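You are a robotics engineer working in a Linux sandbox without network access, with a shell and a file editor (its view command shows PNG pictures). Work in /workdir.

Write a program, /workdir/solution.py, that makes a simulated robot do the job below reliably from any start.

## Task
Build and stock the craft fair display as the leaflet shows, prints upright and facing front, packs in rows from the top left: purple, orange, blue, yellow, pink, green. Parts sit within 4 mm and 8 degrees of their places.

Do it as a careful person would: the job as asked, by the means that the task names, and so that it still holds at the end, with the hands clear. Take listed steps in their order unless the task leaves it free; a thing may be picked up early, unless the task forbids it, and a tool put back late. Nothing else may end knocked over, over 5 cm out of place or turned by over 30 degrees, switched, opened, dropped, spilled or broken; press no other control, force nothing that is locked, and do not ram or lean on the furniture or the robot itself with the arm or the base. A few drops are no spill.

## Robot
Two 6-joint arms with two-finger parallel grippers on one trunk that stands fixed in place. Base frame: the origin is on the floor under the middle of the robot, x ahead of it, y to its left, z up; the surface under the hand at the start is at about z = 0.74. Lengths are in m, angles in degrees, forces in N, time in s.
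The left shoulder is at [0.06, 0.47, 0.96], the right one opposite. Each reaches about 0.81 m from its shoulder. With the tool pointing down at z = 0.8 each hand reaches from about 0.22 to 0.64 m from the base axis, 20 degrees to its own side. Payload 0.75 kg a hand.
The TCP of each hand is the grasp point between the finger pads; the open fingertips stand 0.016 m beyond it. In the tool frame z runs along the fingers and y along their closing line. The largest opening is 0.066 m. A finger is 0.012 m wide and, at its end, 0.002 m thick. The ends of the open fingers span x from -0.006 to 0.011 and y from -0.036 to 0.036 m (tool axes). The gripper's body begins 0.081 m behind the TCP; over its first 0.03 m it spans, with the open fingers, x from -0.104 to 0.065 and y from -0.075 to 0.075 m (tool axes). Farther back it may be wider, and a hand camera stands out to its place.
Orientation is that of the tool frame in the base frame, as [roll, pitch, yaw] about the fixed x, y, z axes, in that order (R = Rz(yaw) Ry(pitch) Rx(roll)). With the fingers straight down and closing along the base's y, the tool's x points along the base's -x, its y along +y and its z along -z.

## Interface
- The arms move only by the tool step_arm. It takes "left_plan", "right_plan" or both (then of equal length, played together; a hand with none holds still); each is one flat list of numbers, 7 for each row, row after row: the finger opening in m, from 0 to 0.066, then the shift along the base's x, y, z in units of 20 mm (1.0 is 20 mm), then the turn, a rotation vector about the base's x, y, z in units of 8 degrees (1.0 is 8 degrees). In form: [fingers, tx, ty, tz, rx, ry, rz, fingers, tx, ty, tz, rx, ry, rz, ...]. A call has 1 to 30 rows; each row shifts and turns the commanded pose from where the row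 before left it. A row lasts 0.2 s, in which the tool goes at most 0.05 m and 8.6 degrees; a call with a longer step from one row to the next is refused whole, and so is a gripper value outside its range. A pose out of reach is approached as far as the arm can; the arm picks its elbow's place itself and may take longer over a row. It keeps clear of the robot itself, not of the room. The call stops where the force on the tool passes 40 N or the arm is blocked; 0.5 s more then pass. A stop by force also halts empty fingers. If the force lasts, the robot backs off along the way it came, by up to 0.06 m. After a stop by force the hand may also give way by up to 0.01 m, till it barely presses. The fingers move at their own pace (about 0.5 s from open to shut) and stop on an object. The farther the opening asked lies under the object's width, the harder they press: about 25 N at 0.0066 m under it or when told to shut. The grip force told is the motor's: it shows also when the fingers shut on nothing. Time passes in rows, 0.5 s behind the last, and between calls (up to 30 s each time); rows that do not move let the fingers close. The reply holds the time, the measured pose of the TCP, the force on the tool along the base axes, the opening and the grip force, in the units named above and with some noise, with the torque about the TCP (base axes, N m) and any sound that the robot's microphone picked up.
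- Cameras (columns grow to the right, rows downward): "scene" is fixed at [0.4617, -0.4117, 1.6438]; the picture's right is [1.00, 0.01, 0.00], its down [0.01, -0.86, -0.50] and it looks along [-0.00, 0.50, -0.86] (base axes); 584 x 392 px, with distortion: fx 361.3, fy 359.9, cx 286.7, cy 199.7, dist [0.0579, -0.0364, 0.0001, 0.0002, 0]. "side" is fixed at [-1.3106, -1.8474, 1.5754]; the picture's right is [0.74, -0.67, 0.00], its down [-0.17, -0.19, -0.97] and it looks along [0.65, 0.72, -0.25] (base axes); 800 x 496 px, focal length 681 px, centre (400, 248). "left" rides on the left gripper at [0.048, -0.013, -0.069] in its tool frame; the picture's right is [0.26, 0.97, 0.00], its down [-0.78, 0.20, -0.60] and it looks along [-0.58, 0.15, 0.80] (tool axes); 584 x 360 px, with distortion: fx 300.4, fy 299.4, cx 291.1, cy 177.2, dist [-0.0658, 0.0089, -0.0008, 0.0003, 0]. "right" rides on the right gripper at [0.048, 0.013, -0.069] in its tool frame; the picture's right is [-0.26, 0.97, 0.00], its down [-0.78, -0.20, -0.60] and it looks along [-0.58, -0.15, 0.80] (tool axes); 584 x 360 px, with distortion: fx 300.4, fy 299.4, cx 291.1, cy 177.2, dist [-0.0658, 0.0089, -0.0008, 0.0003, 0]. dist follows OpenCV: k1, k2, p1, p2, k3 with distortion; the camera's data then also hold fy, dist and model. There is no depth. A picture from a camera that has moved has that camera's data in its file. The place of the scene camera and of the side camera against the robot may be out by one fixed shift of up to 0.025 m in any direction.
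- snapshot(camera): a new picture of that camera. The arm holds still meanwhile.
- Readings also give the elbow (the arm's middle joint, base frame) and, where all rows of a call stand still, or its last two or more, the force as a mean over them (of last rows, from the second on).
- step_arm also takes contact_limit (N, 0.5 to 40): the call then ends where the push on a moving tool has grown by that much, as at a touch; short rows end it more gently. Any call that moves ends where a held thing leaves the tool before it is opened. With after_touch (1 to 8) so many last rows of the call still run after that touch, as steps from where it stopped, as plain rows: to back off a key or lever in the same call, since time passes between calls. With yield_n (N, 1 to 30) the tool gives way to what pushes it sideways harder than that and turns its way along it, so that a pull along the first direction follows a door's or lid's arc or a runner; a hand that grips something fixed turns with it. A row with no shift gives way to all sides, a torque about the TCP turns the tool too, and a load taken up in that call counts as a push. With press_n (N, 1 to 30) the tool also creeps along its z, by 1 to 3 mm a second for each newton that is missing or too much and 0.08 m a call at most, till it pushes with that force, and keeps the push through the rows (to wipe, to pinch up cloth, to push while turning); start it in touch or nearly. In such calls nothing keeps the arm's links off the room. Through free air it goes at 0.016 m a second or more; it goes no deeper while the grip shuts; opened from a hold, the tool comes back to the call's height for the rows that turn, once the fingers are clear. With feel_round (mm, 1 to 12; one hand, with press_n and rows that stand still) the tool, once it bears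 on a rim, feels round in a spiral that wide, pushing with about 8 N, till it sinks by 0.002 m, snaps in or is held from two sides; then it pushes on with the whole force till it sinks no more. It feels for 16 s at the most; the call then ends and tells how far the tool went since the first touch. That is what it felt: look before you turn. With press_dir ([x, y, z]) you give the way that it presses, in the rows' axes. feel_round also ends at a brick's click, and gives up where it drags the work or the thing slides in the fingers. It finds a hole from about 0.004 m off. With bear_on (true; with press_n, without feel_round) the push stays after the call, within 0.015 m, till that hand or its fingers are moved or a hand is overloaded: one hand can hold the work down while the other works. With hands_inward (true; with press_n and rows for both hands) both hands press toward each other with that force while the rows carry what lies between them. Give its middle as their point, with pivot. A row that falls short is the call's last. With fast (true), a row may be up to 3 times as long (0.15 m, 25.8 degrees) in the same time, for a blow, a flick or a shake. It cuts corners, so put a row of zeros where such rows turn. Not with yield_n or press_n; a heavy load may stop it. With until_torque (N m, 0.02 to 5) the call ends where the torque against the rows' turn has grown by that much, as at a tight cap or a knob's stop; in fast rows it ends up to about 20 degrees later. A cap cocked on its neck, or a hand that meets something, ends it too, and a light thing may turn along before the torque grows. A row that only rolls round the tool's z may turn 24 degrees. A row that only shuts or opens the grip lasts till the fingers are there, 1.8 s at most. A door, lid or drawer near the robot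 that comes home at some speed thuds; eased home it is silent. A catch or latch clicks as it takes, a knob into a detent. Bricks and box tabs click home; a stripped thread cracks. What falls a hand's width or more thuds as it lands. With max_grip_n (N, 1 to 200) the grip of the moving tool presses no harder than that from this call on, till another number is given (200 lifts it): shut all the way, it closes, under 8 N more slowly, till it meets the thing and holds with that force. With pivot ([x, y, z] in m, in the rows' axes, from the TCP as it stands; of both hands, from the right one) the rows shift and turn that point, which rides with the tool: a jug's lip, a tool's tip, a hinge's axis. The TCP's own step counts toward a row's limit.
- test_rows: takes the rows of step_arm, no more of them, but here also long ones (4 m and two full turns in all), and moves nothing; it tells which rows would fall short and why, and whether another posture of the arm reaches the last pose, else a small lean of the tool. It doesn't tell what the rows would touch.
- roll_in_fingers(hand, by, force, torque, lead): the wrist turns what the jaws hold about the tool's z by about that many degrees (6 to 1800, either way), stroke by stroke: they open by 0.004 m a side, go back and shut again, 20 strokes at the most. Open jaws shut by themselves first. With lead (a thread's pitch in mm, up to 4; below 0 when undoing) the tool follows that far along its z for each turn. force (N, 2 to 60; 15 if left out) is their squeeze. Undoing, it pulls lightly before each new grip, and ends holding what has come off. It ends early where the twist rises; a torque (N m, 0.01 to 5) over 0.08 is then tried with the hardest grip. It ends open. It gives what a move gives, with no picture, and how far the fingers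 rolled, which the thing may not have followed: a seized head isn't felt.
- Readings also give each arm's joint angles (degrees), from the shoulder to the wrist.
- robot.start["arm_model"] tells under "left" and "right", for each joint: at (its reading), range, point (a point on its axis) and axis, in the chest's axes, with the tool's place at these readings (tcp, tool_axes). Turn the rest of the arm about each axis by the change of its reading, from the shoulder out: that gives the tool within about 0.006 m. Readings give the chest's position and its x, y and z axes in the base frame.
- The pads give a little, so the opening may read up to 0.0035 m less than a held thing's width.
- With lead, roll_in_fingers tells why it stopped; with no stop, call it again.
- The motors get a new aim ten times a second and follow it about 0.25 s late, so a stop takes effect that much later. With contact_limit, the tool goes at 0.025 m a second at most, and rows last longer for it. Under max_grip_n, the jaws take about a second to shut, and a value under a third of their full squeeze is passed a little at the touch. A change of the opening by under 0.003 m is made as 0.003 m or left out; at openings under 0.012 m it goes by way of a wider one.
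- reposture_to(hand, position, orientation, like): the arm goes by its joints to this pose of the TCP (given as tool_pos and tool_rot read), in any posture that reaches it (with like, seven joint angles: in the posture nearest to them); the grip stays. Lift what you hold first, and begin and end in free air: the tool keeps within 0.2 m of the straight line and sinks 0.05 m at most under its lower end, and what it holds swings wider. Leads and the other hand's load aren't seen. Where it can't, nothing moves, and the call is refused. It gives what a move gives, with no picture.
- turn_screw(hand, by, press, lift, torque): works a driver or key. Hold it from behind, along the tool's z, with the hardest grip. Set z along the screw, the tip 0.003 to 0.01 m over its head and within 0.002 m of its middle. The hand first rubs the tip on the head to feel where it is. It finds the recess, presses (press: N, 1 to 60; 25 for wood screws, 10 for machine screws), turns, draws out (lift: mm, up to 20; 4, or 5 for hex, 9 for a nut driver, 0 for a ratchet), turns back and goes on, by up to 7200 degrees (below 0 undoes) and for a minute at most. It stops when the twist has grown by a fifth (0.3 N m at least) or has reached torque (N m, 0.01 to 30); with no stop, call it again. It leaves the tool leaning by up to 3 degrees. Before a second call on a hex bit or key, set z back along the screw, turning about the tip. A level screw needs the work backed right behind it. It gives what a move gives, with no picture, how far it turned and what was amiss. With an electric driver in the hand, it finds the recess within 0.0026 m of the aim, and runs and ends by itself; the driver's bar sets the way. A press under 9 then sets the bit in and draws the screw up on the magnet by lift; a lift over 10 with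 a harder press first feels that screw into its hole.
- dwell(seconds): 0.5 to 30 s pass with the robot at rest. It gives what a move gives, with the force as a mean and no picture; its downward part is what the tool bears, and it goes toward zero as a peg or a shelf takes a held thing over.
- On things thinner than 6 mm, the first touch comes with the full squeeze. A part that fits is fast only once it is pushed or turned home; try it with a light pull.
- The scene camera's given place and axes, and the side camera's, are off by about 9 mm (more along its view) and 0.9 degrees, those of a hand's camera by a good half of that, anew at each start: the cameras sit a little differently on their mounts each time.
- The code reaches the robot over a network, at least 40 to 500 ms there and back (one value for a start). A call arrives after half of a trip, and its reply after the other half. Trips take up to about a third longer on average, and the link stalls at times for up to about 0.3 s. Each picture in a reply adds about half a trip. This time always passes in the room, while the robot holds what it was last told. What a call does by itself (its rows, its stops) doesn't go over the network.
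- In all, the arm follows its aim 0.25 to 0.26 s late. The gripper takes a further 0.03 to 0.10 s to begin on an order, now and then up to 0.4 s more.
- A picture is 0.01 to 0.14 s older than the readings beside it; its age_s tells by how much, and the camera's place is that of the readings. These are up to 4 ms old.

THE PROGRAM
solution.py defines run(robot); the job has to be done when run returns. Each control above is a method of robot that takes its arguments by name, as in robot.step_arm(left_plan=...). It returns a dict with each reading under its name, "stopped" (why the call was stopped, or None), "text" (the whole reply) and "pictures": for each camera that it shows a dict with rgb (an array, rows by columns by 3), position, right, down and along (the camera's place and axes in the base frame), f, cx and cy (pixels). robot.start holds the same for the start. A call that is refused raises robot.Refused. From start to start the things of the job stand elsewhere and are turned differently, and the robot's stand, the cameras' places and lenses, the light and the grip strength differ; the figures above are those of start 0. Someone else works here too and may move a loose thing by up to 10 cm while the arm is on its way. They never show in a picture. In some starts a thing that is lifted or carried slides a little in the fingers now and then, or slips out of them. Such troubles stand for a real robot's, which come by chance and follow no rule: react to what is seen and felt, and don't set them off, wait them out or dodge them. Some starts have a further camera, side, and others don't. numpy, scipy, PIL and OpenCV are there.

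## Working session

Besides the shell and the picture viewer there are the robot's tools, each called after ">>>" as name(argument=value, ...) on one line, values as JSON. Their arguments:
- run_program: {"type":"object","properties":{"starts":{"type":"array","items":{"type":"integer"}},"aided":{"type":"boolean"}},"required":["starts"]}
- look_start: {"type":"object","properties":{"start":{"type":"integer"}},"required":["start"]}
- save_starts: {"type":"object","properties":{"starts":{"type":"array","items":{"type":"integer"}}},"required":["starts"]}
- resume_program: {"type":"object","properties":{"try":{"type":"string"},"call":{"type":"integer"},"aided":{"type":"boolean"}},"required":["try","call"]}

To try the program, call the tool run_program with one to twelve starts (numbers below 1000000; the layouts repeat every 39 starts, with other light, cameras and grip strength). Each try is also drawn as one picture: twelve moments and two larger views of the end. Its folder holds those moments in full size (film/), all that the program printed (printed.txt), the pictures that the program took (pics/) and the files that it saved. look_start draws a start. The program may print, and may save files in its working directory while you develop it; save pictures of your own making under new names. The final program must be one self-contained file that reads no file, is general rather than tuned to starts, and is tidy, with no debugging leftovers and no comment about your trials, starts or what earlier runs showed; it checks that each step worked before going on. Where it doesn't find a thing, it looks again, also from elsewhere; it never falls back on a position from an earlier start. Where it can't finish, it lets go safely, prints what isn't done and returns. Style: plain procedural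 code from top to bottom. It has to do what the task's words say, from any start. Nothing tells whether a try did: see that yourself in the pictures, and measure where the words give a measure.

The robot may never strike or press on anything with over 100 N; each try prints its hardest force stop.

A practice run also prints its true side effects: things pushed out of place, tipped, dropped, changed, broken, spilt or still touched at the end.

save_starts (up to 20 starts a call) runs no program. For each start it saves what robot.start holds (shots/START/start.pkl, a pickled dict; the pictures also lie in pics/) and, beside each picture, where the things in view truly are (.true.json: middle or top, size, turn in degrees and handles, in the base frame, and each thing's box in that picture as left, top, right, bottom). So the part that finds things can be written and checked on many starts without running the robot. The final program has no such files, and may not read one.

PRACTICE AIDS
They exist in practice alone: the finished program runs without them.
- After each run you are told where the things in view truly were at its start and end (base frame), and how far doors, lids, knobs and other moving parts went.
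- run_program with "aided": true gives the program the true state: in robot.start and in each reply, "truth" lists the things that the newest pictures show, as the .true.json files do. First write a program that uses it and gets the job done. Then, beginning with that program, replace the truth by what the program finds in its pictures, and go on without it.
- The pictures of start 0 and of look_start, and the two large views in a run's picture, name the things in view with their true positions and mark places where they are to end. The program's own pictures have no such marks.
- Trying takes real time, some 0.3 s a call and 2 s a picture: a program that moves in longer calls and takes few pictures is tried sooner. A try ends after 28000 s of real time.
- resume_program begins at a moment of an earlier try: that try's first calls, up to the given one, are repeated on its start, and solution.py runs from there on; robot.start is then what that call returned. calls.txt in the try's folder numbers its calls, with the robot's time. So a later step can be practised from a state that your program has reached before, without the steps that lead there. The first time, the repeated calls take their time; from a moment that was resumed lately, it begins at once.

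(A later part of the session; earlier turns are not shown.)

```bash
cd /workdir && cat src/70_plan.py
```

```text
# ---------------------------------------------------------------- planning: room, routes and views

MARGIN, BACK, HOVER = 24, 38, 18
PARKED = np.array([12, -15, 100, 0, 85, 0.0])


def pose_of(part):
    return chain_frame(part.chain)


def in_hand(arm):
    return chain_frame(arm.part.chain[1:])


def other_arm(world, arm):
    return world.arms[arm is world.arms[0]]


def finger_gap(arm):
    return int(round(arm.grip_width if arm.part else arm.opening))


def fixed(world):
    """What stands fast, as obstacles."""
    return ([(shape, world.base.T if name == 'base' else np.eye(4)) for name, shape in world.fixtures.items()]
            + [(shape, np.eye(4)) for shape in world.room] + [(world.stand, world.arms[0].first_base @ inv(world.arms[0].shoulder))])


def bulks(parts):
    return [(p.kind.bulk, pose_of(p)) for p in parts]


def standing(world, but=None):
    return fixed(world) + bulks(p for p in on_table(world) if p is not but)


def arm_bodies(arm, q, opening=None):
    """The shapes of an arm and of what it holds, with their clouds and their frames at q."""
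    upper, fore, tool = arm_frames(arm, q)
    shapes = [hand_shape(arm.side, finger_gap(arm) if opening is None else opening), *link_shapes()]
    bodies = [(shape, shape.cloud, F) for shape, F in zip(shapes, (tool, upper, fore))]
    if arm.part:
        bodies.append((arm.part.kind.bulk, arm.part.kind.cloud, tool @ in_hand(arm)))
    return bodies


def swept_by(arm, postures):
    return [(shape, F) for shape, _, frames in arm_bodies(arm, np.array(postures)) for F in frames]


def room_for(arm, q, obstacles, most=MARGIN, opening=None):
    room = np.full(len(q), float(most))
    for shape, cloud, frames in arm_bodies(arm, q, opening):
        close_in(room, cloud, frames, obstacles + [(shoulder_shape(), arm.base)] * (shape is not link_shapes()[0]))
    return room


def posture_cost(q):
    """The price of a nearly stretched elbow or a nearly straight wrist; inf beyond the joints' limits."""
    cost = (np.maximum(48 - q[..., 2], 0) / 14) ** 2 + (np.maximum(32 - q[..., 4], 0) / 10) ** 2
    return np.where(((q > LOW) & (q < HIGH)).all(-1), cost, np.inf)


def room_cost(room):
    return np.where(room > 2.5, (12 / np.maximum(room, 1)) ** 2, np.inf)


def swing_cost(q, r):
    return np.abs((q - r) * [2, 2, 1.5, 1, 1, 1]).max(-1) / 100


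def joint_line(arm, a, b):
    """Postures from a to b, with the rows that it takes to get to each."""
    path = np.linspace(a, b, int(np.abs((b - a) * [7, 7, 5, 2, 2, 1]).max() / 9) + 2)
    tool = tool_at(arm, path)
    far, angle = gap(tool[:-1], tool[1:])
    rows = np.maximum.reduce([far / 40, angle / 7.6, np.abs(np.diff(path, axis=0)).max(1) / 9])
    return path, np.r_[0, np.cumsum(rows + 1e-6)]


def escapes(arm, q):
    """Postures next to q that lead away from the table."""
    tool = tool_at(arm, q)
    moved = joints_for(arm, np.array([raised(tool, 45), raised(tool, 100), raised(drawn_back(tool, 50), 15)]))
    options = np.vstack([moved, q - np.outer([7, 14, 24], np.eye(6)[1])])
    return [q] + list(options[np.isfinite(posture_cost(options)) & (np.abs(options - q).max(1) < 50)])


def find_route(arm, goal, obstacles):
    """The quickest route found that keeps its distance, with the most that it falls short of that distance."""
    start, rng = arm.plan[-1], np.random.default_rng(0)
    ends = np.array([start, goal])
    end_tools, end_room = tool_at(arm, ends), room_for(arm, ends, obstacles)
    checked = {}

    def overhang(path):
        """A mild price on carrying a part out to the table's front edge."""
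        x = tool_at(arm, path)[:, 0, 3]
        return min(min(-190, end_tools[:, 0, 3].min() - 20) - x.min(), 60) / 20 if arm.part else -np.inf

    def shortfall(a, b):
        key = (*a, *b)
        if key not in checked:
            path = joint_line(arm, a, b)[0]
            far, angle = zip(*(gap(T, tool_at(arm, path)) for T in end_tools))
            wanted = (end_room[:, None] - 1.5 + 0.2 * (np.array(far) + np.array(angle))).min(0)
            checked[key] = max((np.minimum(wanted, MARGIN) - room_for(arm, path, obstacles)).max(), overhang(path))
        return checked[key]

    def duration(route):
        return swing_cost(np.array(route[:-1]), np.array(route[1:])).sum()

    pairs = list(itertools.product(escapes(arm, start), escapes(arm, goal)))
    detours = np.clip((start + goal) / 2 + rng.normal([-8, -20, 10, 0, 0, 0], [15, 15, 15, 20, 20, 20], (12, 6)), LOW, HIGH)
    plain = sorted(([start, a, b, goal] for a, b in pairs), key=duration)
    roundabout = sorted(([start, a, c, b, goal] for a, b in pairs for c in detours), key=duration)
    best = None, np.inf
    for route in plain + roundabout:
        short = -np.inf
        for k in np.argsort([np.abs(b - a).max() for a, b in zip(route, route[1:])]):
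            if short < best[1]:
                short = max(short, shortfall(route[k], route[k + 1]))
        if short < best[1]:
            best = route, short
        if best[1] <= 0 or len(checked) > (160 if best[1] > 4 else 70):
            break
    return best


def follow(arm, route):
    """Queue a route, slower at its ends and bends."""
    for a, b in zip(route, route[1:]):
        path, rows = joint_line(arm, a, b)
        if rows[-1] > 0.01:
            pace = np.ones(int(np.ceil(rows[-1] + 1.2)))
            pace[0], pace[-1] = 0.5, 0.3
            at = np.cumsum(pace) / pace.sum() * rows[-1]
            add_rows(arm, np.array([np.interp(at, rows, joint) for joint in path.T]).T)


def make_way(world, arm, bodies, refuge):
    """Queue a move of the arm toward the posture refuge, till it is well clear of the bodies."""
    tool = tool_at(arm, arm.plan[-1])
    options = np.vstack([joints_for(arm, np.array([raised(tool, 70), raised(drawn_back(tool, 70), 60)])),
                         np.linspace(escapes(arm, arm.plan[-1])[-1], PARKED, 7)])
    options = options[np.isfinite(posture_cost(options))] if refuge is None else refuge[None]
    clear = np.flatnonzero(room_for(arm, options, bodies + standing(world), MARGIN + 20) >= MARGIN + 20 * (refuge is None))
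    travel(world, arm, options[clear[0]] if len(clear) else PARKED)


def travel(world, arm, goal, then=(), refuge=None):
    """Queue a safe move to the posture goal, with the other arm clear of it and of the postures in then."""
    other, table = other_arm(world, arm), standing(world)
    if len(then) and room_for(arm, np.array([goal, *then]), swept_by(other, other.plan[-1:])).min() < MARGIN:
        make_way(world, other, swept_by(arm, [arm.plan[-1], goal, *then]), refuge)
    route, short = find_route(arm, goal, table + swept_by(other, other.plan[-1:]))
    if short > 4 and len(then) and not other.part and np.abs(other.plan[-1] - PARKED).max() > 5:
        travel(world, other, PARKED)
        return travel(world, arm, goal)
    if short > MARGIN - 10:
        raise Setback(f'no free way for the {arm.name} arm')
    path, meanwhile = np.vstack([joint_line(arm, a, b)[0] for a, b in zip(route, route[1:])]), other.plan[len(arm.rows):-1]
    if meanwhile and room_for(arm, path[::2], swept_by(other, meanwhile[::2]), MARGIN + 10).min() < MARGIN + 10:
        pause(arm, len(other.rows) - len(arm.rows))
    pause(other, max(len(arm.rows) - len(other.rows), 0) * bool(other.rows))
    follow(arm, route)


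def stand_by(arm, T, obstacles):
    """A pose near T that has room for the errors of a quick move, and from which the way to T is straight."""
    ways = unit([Z, Z - 0.4 * X, Z - X, Z + 0.4 * X, Z - T[:3, 2]])
    steps = np.arange(0, 85, 12.0)
    poses = frame(ways[:, None] * steps[:, None]) @ T
    q = joints_for(arm, poses.reshape(-1, 4, 4))
    room = np.where(np.isfinite(posture_cost(q)), room_for(arm, q, obstacles, MARGIN - 2), -9).reshape(len(ways), -1)
    usable = np.cumprod(room > room[:, :1] - 1, 1)
    return poses[np.unravel_index(np.argmax(usable * (100 + room - 0.08 * steps)), room.shape)]


def hidden(eye, points, obstacles):
    blocked = np.zeros(len(points), bool)
    for shape, T in obstacles:
        local = inv(T)
        blocked |= ray_hits(shape, put(local, eye), (points - eye) @ local[:3, :3].T) < 1
    return blocked


def past_fingers(arm, points):
    """Which points, given in the frame of the arm's camera, lie in its picture and clear of its open fingers."""
    rays, eye = cells((-0.95, 0.96), (-0.55, 0.56), 0.025) + Z, arm.mount.T
    clear = ~hidden(put(eye, 12 * Z), put(eye, 300 * rays.reshape(-1, 3)), [(hand_shape(arm.side, WIDE_OPEN), np.eye(4))])
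    clear = np.pad(clear.reshape(rays.shape[:2]), 1)
    index = np.round((points[..., :2] / np.maximum(points[..., 2:], 1) - rays[0, 0, :2]) / 0.025).astype(int) + 1
    index = np.clip(index, 0, np.array(clear.shape) - 1)
    return clear[index[..., 0], index[..., 1]]


def find_view(world, arm, points, near, far, others, slope=(15, 80), wish=0.7, heading=(-126, 126)):
    """A posture from which the arm's camera sees the points, clear of the table's things and of the others;
    None if there is none. wish is what the sight is worth against the way there."""
    rng, count = np.random.default_rng(world.effort), 5000
    down, heading, distance = (rng.uniform(*span, count) for span in (np.radians(slope), np.radians(heading), (near, far)))
    sight = np.c_[np.cos(down) * np.cos(heading), np.cos(down) * np.sin(heading), -np.sin(down)]
    right = unit(np.cross(sight, rng.normal(size=(count, 3))))
    targets = points.mean(0) + rng.normal(size=(count, 3)) * points.std(0) / 2
    cameras = frame(targets - sight * distance[:, None], np.stack([right, np.cross(sight, right), sight], -1)) @ spin(0, 9)
    q = joints_for(arm, cameras @ inv(arm.mount.T))
    cost = 0.5 * posture_cost(q) + 1.2 * swing_cost(q, arm.plan[-1]) + distance / 100
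    cameras, q, cost = (v[np.isfinite(cost)] for v in (cameras, q, cost))
    framed = past_fingers(arm, put(inv(cameras), points))
    order = np.argsort(cost + wish / (framed.mean(1) + 0.02) ** 1.5)
    obstacles, chosen = standing(world) + others, []
    for some in np.array_split(order, 1 + len(order) // 200):
        chosen += list(some[room_for(arm, q[some], obstacles, MARGIN + 6, WIDE_OPEN) >= MARGIN + 6][:40 - len(chosen)])
        if len(chosen) >= 20:
            break
    for k in chosen:
        cost[k] += wish / ((framed[k] & ~hidden(cameras[k, :3, 3], points, obstacles)).mean() + 0.02) ** 1.5
    return q[min(chosen, key=lambda k: cost[k])] if chosen else None


# ---------------------------------------------------------------- planning: grips and handovers

HANDOVER_COST = 7


def some_grips(grips, rows):
    return Bag(T=grips.T[rows], width=grips.width[rows], cost=grips.cost[rows], lean=grips.lean, sink=grips.sink)


def held_grip(arm):
    return Bag(T=inv(in_hand(arm))[None], width=np.array([arm.grip_width]), cost=np.zeros(1), lean=np.eye(4), sink=0)


def grip_costs(kind, grips):
    """The price of a grip by itself: far from the part's middle, its weight has a long lever."""
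    return grips.cost + (length(put(grips.T, PAD) - kind.shape.centre) / 60) ** 2


def station_costs(arm, kind, grips, pose, lift, obstacles):
    """The price of taking or leaving the part at pose with each grip, and the posture there."""
    T = pose @ grips.lean @ grips.T
    stops = np.stack([T, drawn_back(T, 12), drawn_back(T, 25), drawn_back(T, BACK), raised(T, lift / 2), raised(T, lift)])
    q = joints_for(arm, stops[[0, 3, 5]])
    lever = (np.cross(put(pose, kind.shape.centre) - put(T, PAD), Z) * T[:, :3, 1]).sum(1)
    looking_up = np.maximum((T @ arm.mount.T)[:, 2, 2] + 0.5, 0)
    cost = posture_cost(q).max(0) + (lever / 30) ** 2 + 3 * looking_up + swing_cost(q[0], PARKED) / 2
    cost[np.abs(q - q[0]).max((0, 2)) > 40] = np.inf
    for width in np.unique(grips.width):
        rows = np.flatnonzero(np.isfinite(cost) & (grips.width == width))
        room = np.full(len(rows), 14.0)
        for k, stop in enumerate(stops[:, rows]):
            close_in(room, hand_shape(arm.side, opening_for(width) if k < 4 else int(width)).cloud, stop, obstacles)
        close_in(room, link_shapes()[1].cloud, arm_frames(arm, q[0, rows])[1], obstacles)
        cost[rows] += room_cost(room)
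    return cost, q[0]


def hands_room(giver, given, taken):
    """The room between the two hands for each pair of grips, as one comes in and the other leaves."""
    room = np.full(len(given.T), 16.0)
    for a, b in set(zip(given.width, taken.width)):
        rows = np.flatnonzero((given.width == a) & (taken.width == b))
        part = room[rows]
        for leave, come in [(0, 0), (0, 19), (19, 0), (0, BACK), (BACK, 0)]:
            frames = inv(drawn_back(given.T[rows], leave)) @ drawn_back(taken.T[rows], come)
            close_in(part, hand_shape(-giver.side, opening_for(b)).cloud, frames,
                     [(hand_shape(giver.side, opening_for(a)), np.eye(4))])
        room[rows] = part
    return room


def best_pairs(giver, given, before, taken, after, limit, count=4):
    """The cheapest pairs of grips that fit on the part together, as (price, giver's grip, taker's grip)."""
    i, j = np.flatnonzero(before < limit), np.flatnonzero(after < limit)
    i, j = np.repeat(i, len(j)), np.tile(j, len(i))
    spine = np.array([(3, 0, 10), (0, 0, -10), (0, 0, -30), (0, 0, -50), (0, 0, -85), (0, 60, -85), (0, -60, -85),
                      (50, 0, -80), (-85, 0, -115), (0, 0, -140)])
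    girth = np.array([8, 13, 20, 26, 22, 18, 18, 10, 20, 38])
    order = np.argsort(before[i] + after[j], kind='stable')
    pairs = []
    for first in range(0, min(len(order), 60000), 1500):
        a, b = i[order[first:first + 1500]], j[order[first:first + 1500]]
        if before[a[0]] + after[b[0]] + 1 > limit:
            break
        apart = length(put(given.T[a], spine)[:, :, None] - put(taken.T[b], spine)[:, None]) - girth - girth[:, None]
        likely = apart.min((1, 2)) > np.where(np.maximum(given.width[a], taken.width[b]) > 30, -8, 4)
        a, b = a[likely], b[likely]
        price = before[a] + after[b] + 1.5 * room_cost(hands_room(giver, some_grips(given, a), some_grips(taken, b)))
        pairs = sorted(pairs + [p for p in zip(price, a, b) if p[0] < limit])[:count]
        if len(pairs) == count:
            limit = pairs[-1][0]
    return pairs


def find_meeting(world, giver, given, taken, near, onward, part):
    """Where in the air the part can change hands: its pose, or None. near and onward are the two arms'
    postures before and after; given and taken are single grips."""
    taker, rng, count = other_arm(world, giver), np.random.default_rng(world.effort), 3000
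    between = (giver.base[:3, 3] + taker.base[:3, 3]) / 2
    middles = np.c_[rng.uniform(-150, -30, count), between[1] + rng.uniform(-110, 110, count), rng.uniform(150, 290, count)]
    swings = rng.normal(size=(count, 3)) * rng.uniform(10, 80, (count, 1))
    R = Rotation.from_rotvec(swings, degrees=True).as_matrix() @ (tool_at(giver, near) @ inv(given.T[0]))[:3, :3]
    poses = frame(middles, R) @ frame(-part.kind.shape.centre)
    stops = [joints_for(arm, np.stack([poses @ g.T, drawn_back(poses @ g.T, BACK + 15)])) for arm, g in ((giver, given), (taker, taken))]
    cost = 2 * (swing_cost(stops[0][0], near) + swing_cost(stops[1][0], onward)) + swing_cost(stops[1][0], taker.q)
    for q in stops:
        cost += 2 * posture_cost(q - [0, 0, 12, 0, 8, 0]).max(0) + np.where(np.abs(q[1] - q[0]).max(1) < 30, 0, np.inf)
    chosen = np.argsort(cost)[:150]
    chosen = chosen[np.isfinite(cost[chosen])]
    room, table = np.full(len(chosen), MARGIN + 6.0), standing(world, part)
    close_in(room, part.kind.cloud, poses[chosen], table)
    for arm, q, grip in zip((giver, taker), stops, (given, taken)):
        for k in (0, 1):
            close_in(room, hand_shape(arm.side, opening_for(grip.width[0])).cloud, tool_at(arm, q[k, chosen]), table)
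    for k in chosen[room >= MARGIN + 6][:20]:
        bodies = [arm_bodies(arm, q[:, k], 20)[:3] for arm, q in zip((giver, taker), stops)]
        spare = np.full(2, float(MARGIN))
        for mine, theirs in (bodies, bodies[::-1]):
            for _, cloud, frames in mine:
                close_in(spare, cloud, frames, [(shape, F[0]) for shape, _, F in theirs[1:]])
        if spare.min() >= MARGIN:
            return poses[k]
    return None


def ends_for(world, part, goal, lift, obstacles):
    """For each arm, the price of leaving the part at its goal with each grip, the way round and the posture."""
    ends = {}
    for arm in world.arms:
        found = [station_costs(arm, part.kind, part.kind.grips, goal @ spin(2, t), lift, obstacles) for t in part.kind.turns]
        cost, q = (np.array(column) for column in zip(*found))
        way, rows = cost.argmin(0), np.arange(cost.shape[1])
        ends[arm.name] = Bag(cost=cost[way, rows] + grip_costs(part.kind, part.kind.grips), q=q[way, rows])
    return ends


def plan_from(world, part, arm, grips, before, postures, ends, limit, twice=False):
    """The cheapest way on from one of the grips by a handover, or by two, as a plan; None if there is none."""
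    taker, all_grips = other_arm(world, arm), part.kind.grips
    after, onward = ends[taker.name].cost, ends[taker.name].q
    if twice:
        between, after = grip_costs(part.kind, all_grips), np.full(len(after), np.inf)
        firsts = best_pairs(arm, grips, before, all_grips, between, limit, 300)
        usable = np.where(np.isin(np.arange(len(after)), [b for _, _, b in firsts]), between, np.inf)
        for price, a, _ in reversed(best_pairs(taker, all_grips, usable, all_grips, ends[arm.name].cost, limit, 12)):
            after[a] = price + HANDOVER_COST
        onward = np.tile(PARKED, (len(after), 1))
    for price, a, b in best_pairs(arm, grips, before, all_grips, after, limit - HANDOVER_COST, 8):
        given, taken = some_grips(grips, [a]), some_grips(all_grips, [b])
        pose = find_meeting(world, arm, given, taken, postures[a], onward[b], part)
        if pose is not None:
            return Bag(cost=price + HANDOVER_COST, part=part, arm=arm, grip=given, taken=taken, meeting=pose)
    return None


def lift_for(part):
    return (part.kind.depth if part.state == 'placed' else HOLDER_DEPTH * (part.state == 'stored')) + HOVER + 6


def ways_to_take(world, part, pose, obstacles):
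    """For each arm and each set of grips: the price of taking the part at pose with each grip, and the posture."""
    for arm, grips in itertools.product(world.arms, [part.kind.grips] + part.kind.makeshifts * (part.state == 'loose')):
        yield arm, grips, *station_costs(arm, part.kind, grips, pose, lift_for(part), obstacles)


def plan_pick(world, parts, ends, limit=90):
    """The cheapest of the parts to bring to the goal, with the arm and the grip to take it by.
    After repeated setbacks, the choice is varied."""
    best, starts, rng = None, [], np.random.default_rng(world.effort)
    for part in parts:
        for arm, grips, cost, q in ways_to_take(world, part, pose_of(part), standing(world, part)):
            cost = cost + rng.random(len(cost)) * 5 * max(world.effort - 1, 0)
            starts.append((cost + grip_costs(part.kind, grips), q, part, arm, grips))
            if not grips.sink:
                total = cost + grips.cost - part.kind.grips.cost + ends[arm.name].cost + swing_cost(q, ends[arm.name].q)
                if total.min() < limit:
                    limit = total.min()
                    best = Bag(cost=limit, part=part, arm=arm, grip=some_grips(grips, [total.argmin()]), taken=None)
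    for twice in (False, True):
        for cost, q, part, arm, grips in sorted(starts, key=lambda s: s[0].min()):
            if cost.min() + HANDOVER_COST * (1 + 3 * twice) < limit:
                plan = plan_from(world, part, arm, grips, cost, q, ends, limit, twice)
                if plan:
                    best, limit = plan, plan.cost
    return best
```

```bash
cd /workdir && cat src/80_skill.py
```

```text
# ---------------------------------------------------------------- handling

def move(world, touching=()):
    """Play the queued rows. A stop or a lost part is a setback."""
    stopped = play(world, touching)
    for arm in world.arms:
        if arm.part and arm.width < 0.5 * arm.held_width:
            part, arm.grip_width = let_go(arm, 'missing'), None
            raise Setback(f'the {part.name} has slipped out')
    if stopped:
        raise Setback(f'stopped: {stopped}')


def line_up(world, arm, T, miss, tries=4):
    """Correct the tool toward T till miss() is about 1 or less. Tells whether nothing was in the way."""
    for k in range(tries):
        if miss() < 1 + 0.25 * k:
            break
        was = arm.node.T
        glide(arm, T, 6)
        move(world)
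        if k and gap(was, arm.node.T)[0] < 0.15 * (gap(T, arm.node.T)[0] - 3):
            forget_push(arm)
            return False
    return True


def take_hold(arm, part, grip):
    """Note that the part rides on the arm now; the pads have centred it and set it square to them."""
    nominal = inv(grip.T[0] @ frame(PAD))
    slip = to_six(inv(arm.node.T @ frame(PAD)) @ pose_of(part) @ inv(nominal)) * [1, 0, 1, 0, 1, 0]
    part.node, part.state = node(from_six(slip)), 'held'
    part.chain = [arm.node, node(frame(PAD)), part.node, node(nominal)]
    arm.part, arm.held_width = part, arm.width


def let_go(arm, state):
    part, arm.part = arm.part, None
    set_down(part, pose_of(part), state)
    return part


def stand_off(arm, T, width, obstacles, least=BACK):
    """How far behind the grip T the hand is clear, and whether its fingers can open wide there."""
    backs = np.arange(BACK, 115, 12.0)
    q = joints_for(arm, np.array([drawn_back(T, back) for back in backs]))
    narrow, wide = (room_for(arm, q, obstacles, 18, opening) for opening in (opening_for(width), WIDE_OPEN))
    usable = np.cumprod(np.r_[True, (np.isfinite(posture_cost(q)) & (narrow > 2.5))[1:]])
    k = np.argmax(usable * (100 + narrow + 4 * (wide > 14) - 0.06 * np.abs(backs - least)))
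    return backs[k], WIDE_OPEN if wide[k] > 14 else opening_for(width)


def go_empty(world, arm, goal, opening, then=()):
    """Queue a move of an empty hand; its fingers open further only at the end."""
    arm.opening = min(arm.opening, opening)
    travel(world, arm, goal, then)
    arm.opening = opening
    for row in arm.rows[-2:]:
        row[0] = opening / 1000
    pause(arm, 1)


def close_on(world, arm, part, grip):
    """Put the open fingers round the part and shut them. Tells whether they have stopped on it."""
    T, width = pose_of(part) @ grip.lean @ grip.T[0], grip.width[0]
    tips, spare = corners((-5, 10), (0,), (-5, 16)), opening_for(width) - width
    arm.grip_width = width
    set_opening(arm, opening_for(width), 1)
    for aim, step, allowed, tries in [(drawn_back(T, 27), 12, [3, np.clip(spare / 4, 1.2, 2.5), 6], 3),
                                      (T, 8, [2, min(spare / 5, 1.2), 2], 2 + 2 * bool(grip.sink))]:
        def miss():
            return (np.abs((put(arm.node.T, tips) - put(aim, tips)) @ T[:3, :3]) / allowed).max()

        glide(arm, aim, step)
        move(world)
        if not line_up(world, arm, aim, miss, tries):
            return False
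    if grip.sink:
        glide(arm, drawn_back(T, -grip.sink), 3)
        move(world, [arm])
    set_opening(arm, 0, 2)
    move(world, [arm])
    return -4 < arm.width - width < 3 and arm.width > 0.8


def back_off(world, arm):
    """Open the fingers and draw them straight back till they are clear."""
    width, other, arm.grip_width = arm.grip_width, other_arm(world, arm), None
    set_opening(arm, opening_for(width), 2)
    move(world, [arm])
    back = stand_off(arm, arm.node.T, width, standing(world) + swept_by(other, [other.q]))[0]
    glide(arm, drawn_back(arm.node.T, back), 12)
    move(world)


def pick_up(world, plan):
    arm, part, grip = plan.arm, plan.part, plan.grip
    T, lift = pose_of(part) @ grip.lean @ grip.T[0], lift_for(part)
    back, opening = stand_off(arm, T, grip.width[0], standing(world), BACK + 12)
    go_empty(world, arm, joints_for(arm, drawn_back(T, back)), opening, [joints_for(arm, T)])
    move(world)
    nearby = [p for p in on_table(world) if p.state == 'loose' and p is not part
              and distance_to(p.kind.bulk, put(inv(pose_of(p)) @ T, PAD)) < 180]
    was, m = pose_of(part), look(world, [arm], [part] + nearby)
    if not sees(m, part):
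        set_down(part, was, part.state)
        if not m or world.effort < 2 * (part.state != 'stored') + 2 * refutes(m, part):
            raise Setback(f'the {part.name} is not seen where it was')
    if world.effort < 2 and any(refutes(m, p) for p in nearby):
        raise Setback('something has been moved')
    cost = station_costs(arm, part.kind, grip, pose_of(part), lift, standing(world, part))[0][0]
    shift, swing = gap(T, pose_of(part) @ grip.lean @ grip.T[0])
    if swing > 30 or (shift + swing / 3 > 1.5 and cost > 3 * plan.cost + 20):
        raise Setback(f'the {part.name} needs another grip')
    if not close_on(world, arm, part, grip):
        raise Setback(f'the grip on the {part.name} has missed')
    take_hold(arm, part, grip)
    glide(arm, raised(arm.node.T, lift), 8)
    move(world)


def hand_over(world, plan):
    giver, taker, part, grip = plan.arm, other_arm(world, plan.arm), plan.part, plan.taken
    T, meeting = plan.meeting @ grip.T[0], joints_for(giver, plan.meeting @ inv(in_hand(giver)))
    back, opening = stand_off(taker, T, grip.width[0], standing(world) + swept_by(giver, [meeting]), BACK + 24)
    travel(world, giver, meeting, [meeting])
    go_empty(world, taker, joints_for(taker, drawn_back(T, back)), opening)
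    move(world)
    if not sees(look(world, [taker, giver], [part]), part):
        raise Setback(f'the {part.name} is not seen in the hand')
    if gap(plan.meeting, pose_of(part))[1] > 30 or hands_room(giver, held_grip(giver), grip)[0] < 2:
        raise Setback(f'the {part.name} has slid too far to be handed over')
    if not close_on(world, taker, part, grip):
        raise Setback(f'the other hand has missed the {part.name}')
    let_go(giver, 'held')
    take_hold(taker, part, grip)
    back_off(world, giver)


def aim_of(job):
    """The job's goal, shifted as far as what it rests on stands off its own place."""
    shifts = [np.zeros(3)] * (not job.rests_on)
    for under in job.rests_on:
        point, half = job.goal[:3, 3].copy(), under.part.kind.shape.half[1]
        point[1] = np.clip(point[1], *around(under.goal[1, 3], half))
        shifts.append(put(pose_of(under.part) @ inv(under.goal), point) - point)
    return frame(np.mean(shifts, 0) * [1, 1, 0]) @ job.goal


def way_round(part, goal):
    """Of the part's equal ways round, the pose that is nearest to the goal."""
    return min((pose_of(part) @ spin(2, t) for t in part.kind.turns), key=lambda T: gap(T, goal)[1])


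def in_place(part, job):
    points, T = np.vstack([part.kind.seat, part.kind.shape.centre]), way_round(part, job.goal)
    return length(put(T, points) - put(job.goal, points)).max() < 3.8 and gap(T, job.goal)[1] < 7


def watch_post(world, watcher, points, others, frontal):
    """A posture from which an empty hand's camera sees the points; with frontal, from the front if it can."""
    for (steep, wide), (near, far) in itertools.product([(50, 45)] * frontal + [(80, 126)], [(130, 230), (230, 380)]):
        q = find_view(world, watcher, points, near, far, others, (15, steep), heading=(-wide, wide))
        if q is not None:
            return q
    raise Setback('no place to look from')


def put_in(world, arm, job, way):
    """Lower the held part into its place while the other hand watches, let go, and look how it sits."""
    part, kind, watcher = arm.part, arm.part.kind, other_arm(world, arm)
    supports = [under.part for under in job.rests_on]
    gates = [0] if job.state == 'loose' else kind.gates

    def tool_for(height):
        return raised(aim_of(job), height) @ spin(2, way) @ inv(in_hand(arm))

    def observe(touching=()):
        was, m = pose_of(part), look(world, [watcher, arm], [part] + supports, touching=touching)
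        if gap(was, pose_of(part))[1] > 30:
            raise Setback(f'the {part.name} is held another way round')
        if not touching and any(refutes(m, p) for p in supports):
            raise Setback(f'what the {part.name} is to rest on is not in its place')
        return sees(m, part, 0.55)

    def miss():
        return put(pose_of(part) @ spin(2, -way), kind.seat) - put(aim_of(job), kind.seat)

    def lower(T, touching=()):
        glide(arm, T, 4)
        move(world, touching)

    def come_down():
        """Line the part up on its way down to the first gate. Tells whether nothing was in its way."""
        for height, step, allowed in ((HOVER, 10, 1.6), (11, 4, 2), (5, 4, 0.9)):
            glide(arm, tool_for(gates[0] + height), step)
            move(world)
            if not line_up(world, arm, tool_for(gates[0] + height - 1), lambda: np.abs(miss()[:, :2]).max() / allowed, 3):
                return False
        return True

    def pass_gate(gate):
        nudge = np.zeros(3)
        for radius in (0, 0, 1.5, 0, 2.5):
            T = frame(nudge) @ tool_for(max(gate - 7, -2.5))
            if radius:
                add_rows(arm, joints_for(arm, frame(radius * turn(Z, np.arange(1, 9) * 60.0) @ X) @ T))
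            lower(T, [arm])
            if miss()[:, 2].mean() < max(gate - 4, 1.8):
                return True
            nudge = np.clip(nudge - 0.8 * miss().mean(0) * [1, 1, 0], -3, 3)
        return False

    def seated(lenient):
        """Whether the part is down; with lenient, a bar that is well into its notches is left to settle."""
        aside, high = np.abs(miss()[:, :2]).max(), miss()[:, 2]
        return ((aside < 4.5 and high.max() < max(gates[-1] - 4, 2.2))
                or (lenient and len(gates) > 1 and aside < 2 and high.mean() < gates[-1] - 0.5))

    above = tool_for(gates[0] + HOVER)
    poses = [stand_by(arm, above, standing(world)), above, tool_for(0), drawn_back(tool_for(0), BACK)]
    stops = list(joints_for(arm, np.array(poses)))
    points = put(raised(job.goal, gates[0] + 4), np.vstack([kind.seat, kind.shape.centre]))
    post = watch_post(world, watcher, points, swept_by(arm, stops), part.sort in PRINTED and len(part.ways) > 1)
    travel(world, arm, stops[0], stops, post)
    go_empty(world, watcher, post, WIDE_OPEN)
    move(world)
    for attempt in range(4):
        if not observe():
            raise Setback(f'the {part.name} is not seen in the hand')
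        if come_down() and all(pass_gate(gate) for gate in gates) and miss()[:, 2].mean() > 1.8:
            lower(tool_for(-2), [arm])
        if observe([arm]) and seated(attempt > 0):
            break
        forget_push(arm)
        glide(arm, raised(arm.node.T, gates[0] + HOVER + 6 - miss()[:, 2].min()), 8)
        move(world)
    else:
        raise Setback(f'the {part.name} does not go in')
    if miss()[:, 2].min() > 2.5:
        lower(tool_for(-1), [arm])
    let_go(arm, job.state)
    set_down(part, way_round(part, job.goal), job.state)
    back_off(world, arm)
    m = look(world, [watcher, arm], [part] + supports)
    if job.state != 'loose' and not (sees(m, part, 0.55) and in_place(part, job)):
        raise Setback(f'the {part.name} does not sit right')


def get_clear(world):
    """After a setback: take open fingers off what they are round, and lift what is held clear of the rest."""
    for arm in world.arms:
        arm.rows, arm.plan = [], [arm.q]
    for arm in world.arms:
        if arm.grip_width and not arm.part:
            back_off(world, arm)
    for arm in world.arms:
        if arm.part:
            lifts, room = np.arange(0, 70, 6.0), np.full(12, 10.0)
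            close_in(room, arm.part.kind.cloud, frame(lifts[:, None] * Z) @ pose_of(arm.part), standing(world))
            if room.argmax():
                glide(arm, raised(arm.node.T, lifts[room.argmax()] + 6), 8)
                move(world)
```

```bash
cd /workdir && cat src/90_run.py
```

```text
# ---------------------------------------------------------------- the job

MOST_STEPS, MOST_SETBACKS = 80, 7


def make_part(world, kind, name, pose=None):
    part = Bag(kind=world.kinds[kind], sort=kind, name=name, state='missing', node=node(np.eye(4)), job=None, colour=None,
               home=None, seen=False, ways=np.zeros(1))
    part.chain = [part.node]
    if pose is not None:
        set_down(part, pose, 'stored')
        part.home = Bag(goal=pose, state='stored', rests_on=[])
    return part


def set_down(part, pose, state):
    part.node, part.state = node(pose), state
    part.chain = [part.node]


def make_world(robot):
    world = Bag(robot=robot, fixtures=fixture_shapes(), kinds=part_kinds(), effort=0, base=node(np.eye(4)),
                room=room_shapes(), stand=block((-300, 190), (-600, 600), (600, 838), DARK),
                arms=[make_arm(robot.start, 'left', -1), make_arm(robot.start, 'right', 1)])
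    world.parts = [make_part(world, 'side', f'side {k + 1}', frame(p)) for k, p in enumerate(RACKS)]
    world.parts += [make_part(world, 'pack', f'pack {k + 1}', frame(p)) for k, p in enumerate(PACK_HOLDERS)]
    world.parts += [make_part(world, 'shelf', f'shelf {k + 1}') for k in range(3)]
    world.parts += [make_part(world, 'sign', 'sign', frame(SIGN_HOLDER)), make_part(world, 'spray', 'spray'),
                    make_part(world, 'tag', 'tag', frame(TAG_HOLDER))]
    return world


def make_jobs():
    """The leaflet's steps, in its order."""
    def job(name, sort, goal, rests_on=(), colour=None):
        return Bag(name=name, sort=sort, goal=goal, rests_on=list(rests_on), colour=colour, state='placed', part=None,
                   askew=False, setbacks=0)

    sides = [job(f'{name} side', 'side', frame((0, y, 3))) for name, y in zip(('left', 'right'), SIDE_SLOTS)]
    shelves = [job(f'{name} shelf', 'shelf', frame((x, 0, z - NOTCH_DEPTH)), sides)
               for name, (x, z) in zip(('bottom', 'middle', 'top'), STEPS)]
    packs = []
    for k, colour in enumerate(PACK_HUES):
        shelf = shelves[2 - k // 2]
        slot = shelf.goal @ frame((0, 40 - 80 * (k % 2), SHELF_HEIGHT - PACK_DEPTH))
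        packs.append(job(f'{colour} pack', 'pack', slot, [shelf], colour))
    return [*sides, *shelves, job('sign', 'sign', frame(SIGN_SLOT), sides), *packs,
            job('tester spray', 'spray', frame(POCKET, turn(Z, -90))), job('price tag', 'tag', frame(TAG_SLOT))]


def plan_held(world, arm, job, ends):
    """How the held part gets to its goal: straight from this hand, with its way round, or by a handover."""
    part, grip = arm.part, held_grip(arm)
    costs = [station_costs(arm, part.kind, grip, job.goal @ spin(2, t), part.kind.depth + HOVER, standing(world))[0][0]
             for t in part.kind.turns]
    limit = min(min(costs), 90)
    plan = Bag(taken=None, way=part.kind.turns[np.argmin(costs)]) if min(costs) < 90 else None
    for twice in (False, True):
        if limit > ends[arm.name].cost.min() + 3 * HANDOVER_COST * (1 + twice) or plan is None:
            found = plan_from(world, part, arm, grip, np.zeros(1), arm.q[None], ends, limit, twice)
            if found:
                plan, limit = found, found.cost
    if plan is None:
        raise Setback(f'no way to bring the {part.name} to its place')
    return plan


def holder(world):
    return next((arm for arm in world.arms if arm.part), None)


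def ends_of(world, part, job):
    return ends_for(world, part, job.goal, part.kind.depth + HOVER, standing(world, part))


def bring(world, job, ends):
    """Bring the held part to the job's goal, from hand to hand if need be."""
    for _ in range(4):
        plan = plan_held(world, holder(world), job, ends)
        if not plan.taken:
            return put_in(world, holder(world), job, plan.way)
        hand_over(world, plan)
    raise Setback('no grip reaches the place')


def put_back(world, jobs):
    """Put the held part into its holder, or upright on a free spot of the mat, or at worst down as it is held."""
    part = holder(world).part
    place = part.home or resting_place(world, jobs, part)
    try:
        bring(world, place, ends_of(world, part, place))
    except Setback:
        arm = holder(world)
        if not arm:
            raise
        get_clear(world)
        spots = free_spots(world, jobs, part, (tool_at(arm, PARKED) @ in_hand(arm))[:3, :3])
        pose = min(spots, key=lambda T: station_costs(arm, part.kind, held_grip(arm), T, HOVER, standing(world))[0][0])
        put_in(world, arm, Bag(goal=pose, state='loose', rests_on=[]), 0)


def surroundings_at(world, jobs, part):
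    """What will stand on the table when the part's turn comes at the latest."""
    earlier = jobs[:max(k for k, job in enumerate(jobs) if job.sort == part.sort)]
    staying = [p for p in on_table(world) if p is not part and all(p.sort != job.sort for job in earlier)]
    return fixed(world) + bulks(staying) + [(world.kinds[job.sort].bulk, job.goal) for job in earlier]


def ease(world, part, pose, obstacles):
    """The price of the easiest grip on the part."""
    return min(100, *((cost + grip_costs(part.kind, grips)).min() for _, grips, cost, _ in ways_to_take(world, part, pose, obstacles)))


def off_the_mat(part):
    """Whether the part leans or lies on something."""
    T = pose_of(part)
    return np.abs(T[2, :3]).max() < 0.99 or put(T, part.kind.cloud.bundles)[..., 2].min() > 5


def in_the_way(world, jobs, part):
    """Whether the part lies where the display is to stand, or would be shut in by it."""
    pose, room = pose_of(part), np.full(1, 20.0)
    close_in(room, part.kind.cloud, pose[None], [(world.kinds[job.sort].bulk, job.goal) for job in jobs if not job.part])
    return room[0] < 20 or ease(world, part, pose, surroundings_at(world, jobs, part)) > ease(world, part, pose, standing(world, part)) + 12


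def free_spots(world, jobs, part, R):
    """Poses on the mat at which the part, turned by R, is clear of the rest and of the display, the best first."""
    rng, count = np.random.default_rng(world.effort), 400
    points = part.kind.cloud.bundles.reshape(-1, 3) @ R.T
    middles = rng.uniform([-165, -410, 0], [20, 410, 0], (count, 3))
    poses = frame(middles - [*(R @ part.kind.shape.centre)[:2], points[:, 2].min()], R)
    room = np.minimum(480 - np.abs(middles[:, 1]) - np.ptp(points[:, 1]) / 2, 75)
    close_in(room, part.kind.cloud, poses, standing(world, part)[2:] + [(world.kinds[job.sort].bulk, job.goal) for job in jobs])
    order = np.argsort(np.abs(middles[:, 1] - pose_of(part)[1, 3]) / 30 + 30 * (np.abs(middles[:, 1]) < 180) - room)
    return [poses[k] for k in order[:20] if room[k] > 15 or k == order[0]]


def resting_place(world, jobs, part):
    """A place on the mat where the part can stand till it is needed."""
    spots, later = free_spots(world, jobs, part, turn(Z, -90 * (part.sort == 'spray'))), surroundings_at(world, jobs, part)
    return Bag(goal=next((T for T in spots[:10] if ease(world, part, T, later) < 8), spots[0]), state='loose', rests_on=[])


def carry(world, plan, place, ends):
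    pick_up(world, plan)
    if plan.taken:
        hand_over(world, plan)
    bring(world, place, ends)


def clear_the_way(world, jobs, job):
    """Move a loose part to a free spot if the job would shut it in. Tells whether one was moved."""
    for part in on_table(world):
        if part.state == 'loose' and not part.home and part.sort != job.sort and in_the_way(world, jobs, part):
            place = resting_place(world, jobs, part)
            ends = ends_of(world, part, place)
            plan = plan_pick(world, [part], ends, 60)
            if plan:
                carry(world, plan, place, ends)
                return True
    return False


def do_job(world, jobs, job):
    def suits(part):
        return part.sort == job.sort and part.colour == job.colour and not part.job

    if holder(world) and (not suits(holder(world).part) or job.setbacks % 4 == 3):
        put_back(world, jobs)
        return take_stock(world, jobs)
    if holder(world):
        part = holder(world).part
        bring(world, job, ends_of(world, part, job))
    elif job.setbacks < 3 and clear_the_way(world, jobs, job):
        return
    else:
        parts = [p for p in on_table(world) if suits(p)]
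        if not parts or (job.setbacks < 3 and any(suits(p) for p in lost_parts(world))):
            raise Setback('the part is not found')
        strays = [p for p in parts if p.state != 'stored' and len(parts) > 1]
        urgent = [p for p in strays if p.home or off_the_mat(p)] or [p for p in strays if in_the_way(world, jobs, p)]
        ends = ends_of(world, (urgent or parts)[0], job)
        plan = plan_pick(world, urgent, ends) or plan_pick(world, parts, ends)
        if plan is None:
            raise Setback('no way to take the part')
        part = plan.part
        carry(world, plan, job, ends)
    job.part, job.askew, part.job = part, False, job


def overview(world, views, times, reach=0, tries=30):
    """Add views from above till each spot of the mat, and as far as reach around it, is in so many of them."""
    spots = cells((-205 - reach / 5, 160 + reach * 0.7), (-450 - reach, 460 + reach), 28)
    spots[..., 2] = ground_under(world, spots) + 20
    for _ in range(5):
        survey(world, views)
        short = (np.full(spots.shape[:2], times) - sum(laid_out(view, spots)[1] for view in views)).clip(0)
        short *= np.all([distance_to(shape, put(inv(T), spots)) > 12 for shape, T in standing(world)[3:]], 0)
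        arms = []
        for arm in world.arms:
            points = np.repeat(spots.reshape(-1, 3), (short * (spots[..., 1] * arm.side < 0)).ravel(), 0)
            other, world.effort = other_arm(world, arm), world.effort + 1
            if len(points) > 5 * times or (tries > 100 and len(arm.fixes) < 3):
                points = points if len(points) else spots.reshape(-1, 3)
                q = find_view(world, arm, points[::1 + len(points) // 200], 330, 450, swept_by(other, other.plan[-1:]), (50, 90), 3)
                if q is not None:
                    go_empty(world, arm, q, WIDE_OPEN)
                    arms.append(arm)
        if not arms:
            break
        move(world)
        for arm in arms:
            m = look(world, [arm], tries=tries)
            views += m.views if m else []
    return views


def has_bearings(world):
    return all(len(arm.fixes) >= 2 for arm in world.arms)


def get_bearings(world):
    """Learn how the cameras sit and where the arms stand at the board. Gives views of the whole table."""
    scenes = [scene_view(world, world.robot.start['pictures']['scene'])]
    calibrate_cameras(world)
    for attempt in range(4):
        scenes.append(scene_view(world, world.robot.snapshot(camera='scene')['pictures']['scene']))
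        if find_board(world, scenes):
            views = overview(world, [], 2, tries=400)
            if has_bearings(world):
                return views
        for arm in world.arms:
            follow(arm, [arm.q, PARKED - [25, 15 + 8 * attempt, 0, 0, 0, 0]])
        move(world)
    raise Setback('the board is not found')


def follow_base(world, jobs, views):
    """If the base has been pushed, take the places and the parts in it along."""
    was = world.base.T
    furnish(world, views)
    doubt(world.base, [4, 4, 0.01, 0.01, 0.01, 1.5])
    m = fit(views, [world.base], {'base'}, 100)
    shift, ends = world.base.T @ inv(was), np.outer([-170, 170], Y)
    if share_found(m, ['base'])[0] < 0.7 or length(put(shift, ends) - ends).max() < 1:
        world.base.T = was
        return
    for job in jobs:
        job.goal = shift @ job.goal
    for part in world.parts:
        if part.state == 'placed':
            set_down(part, shift @ pose_of(part), 'placed')


def review(world, jobs, views):
    """Check the parts on the table against the views, and which of the jobs are done."""
    for part in on_table(world):
        was, state = pose_of(part), part.state
        doubt_part(part)
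        furnish(world, views)
        m = seek(views, part, [], set(), [0.25, 1, 3], 0.86 if state == 'loose' else 0.62)
        shift = length(put(pose_of(part), part.kind.cloud.bundles) - put(was, part.kind.cloud.bundles)).max()
        if not sees(m, part) or (state != 'loose' and shift < 3):
            set_down(part, was, 'missing' if refutes(m, part) else state)
        part.seen = True
    for job in reversed(jobs):
        fitting = [p for p in on_table(world) if p.sort == job.sort and p.colour == job.colour and in_place(p, job)]
        laden = job.part and any(j.part and any(job is under for under in j.rests_on) for j in jobs)
        job.part, job.askew = fitting[0] if fitting else job.part if laden else None, not fitting
        if job.part:
            set_down(job.part, way_round(job.part, job.goal), 'placed')
    for part in world.parts:
        part.job = next((job for job in jobs if job.part is part), None)


def tell_colours(world, views):
    packs = [p for p in on_table(world) if p.sort == 'pack' and p.state != 'placed']
    taken = [p.colour for p in world.parts if p.sort == 'pack' and p.state in ('placed', 'held')]
    survey(world, views)
    votes = np.array([colour_votes(views, p) for p in packs]).reshape(-1, len(PACK_HUES))
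    for i, j in zip(*linear_sum_assignment(votes - 9 * np.isin(list(PACK_HUES), taken), maximize=True)):
        packs[i].colour = list(PACK_HUES)[j]


def look_round(world, views, part):
    """Add near views, from all sides, of the spot where the part was last."""
    spot = frame(put(pose_of(part), part.kind.shape.centre) * [1, 1, 0])
    points, unknown = put(spot, grid((-80, 0, 80), (-80, 0, 80), (20, 70))), (block((-130, 130), (-130, 130), (0, 100), MIXED), spot)
    for arm in world.arms:
        other = other_arm(world, arm)
        travel(world, other, PARKED)
        for slope, heading in [((25, 50), (-126, -45)), ((25, 50), (-30, 30)), ((25, 50), (45, 126)), ((60, 90), (-126, 126))]:
            q = find_view(world, arm, points, 230, 360, swept_by(other, [PARKED]) + [unknown], slope, 3, heading)
            if q is not None:
                go_empty(world, arm, q, WIDE_OPEN)
                move(world)
                m = look(world, [arm])
                views += m.views if m else []
        move(world)
    survey(world, views)


def lost_parts(world):
    return [p for p in world.parts if p.state == 'missing' and p.seen]


def find_parts(world, jobs, views, parts, visited):
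    """Search for the missing parts. One that was seen before is looked for in the slots first,
    and then from near by, unless that spot is among the visited ones."""
    survey(world, views)
    for part in parts:
        if part.seen:
            find_in_slots(world, views, jobs, part)
        if part.seen and part.state == 'missing' and all(length(pose_of(part)[:2, 3] - spot) > 80 for spot in visited):
            visited.append(pose_of(part)[:2, 3])
            look_round(world, views, part)
            find_in_slots(world, views, jobs, part)
        if part.state == 'missing':
            find_anywhere(world, views, part)


def take_stock(world, jobs, views=None):
    """Look over the whole table, and from further places for as long as a part is missing."""
    views, visited = views or overview(world, [], 1), []
    follow_base(world, jobs, views)
    find_parts(world, jobs, views, lost_parts(world), visited)
    for times in (2, 3, None):
        review(world, jobs, views)
        find_parts(world, jobs, views, [p for p in world.parts if p.state == 'missing'], visited)
        tell_colours(world, views)
        if times is None or all(p.state != 'missing' for p in world.parts):
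            return review(world, jobs, views)
        overview(world, views, times, 100)


def build(world, jobs):
    """Work through the jobs. At first, after each setback and at the end, look over the whole table."""
    stale = True
    for _ in range(MOST_STEPS):
        job = next((job for job in jobs if not job.part), None)
        if job and job.setbacks >= MOST_SETBACKS + stale:
            return
        try:
            if stale or job is None:
                get_clear(world)
                if not holder(world):
                    take_stock(world, jobs, None if has_bearings(world) else get_bearings(world))
                stale = False
                if all(job.part for job in jobs):
                    return
            else:
                world.effort = job.setbacks
                do_job(world, jobs, job)
        except Setback as setback:
            print(f'{job.name if job else "last check"}: {setback}')
            stale, world.effort = True, world.effort + 1
            if job:
                job.setbacks += 1


def withdraw(world, jobs):
    """Put down what is still held, and take the hands clear of the table."""
    for world.effort in range(3):
        try:
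            get_clear(world)
            if holder(world):
                put_back(world, jobs)
            for arm in world.arms:
                travel(world, arm, PARKED)
            return move(world)
        except Setback as setback:
            print(f'withdrawing: {setback}')


def run(robot):
    world, jobs = make_world(robot), make_jobs()
    build(world, jobs)
    withdraw(world, jobs)
    undone = [job.name for job in jobs if not job.part or job.askew]
    print('Not done: ' + ', '.join(undone) if undone else 'The display is built and stocked.')
```

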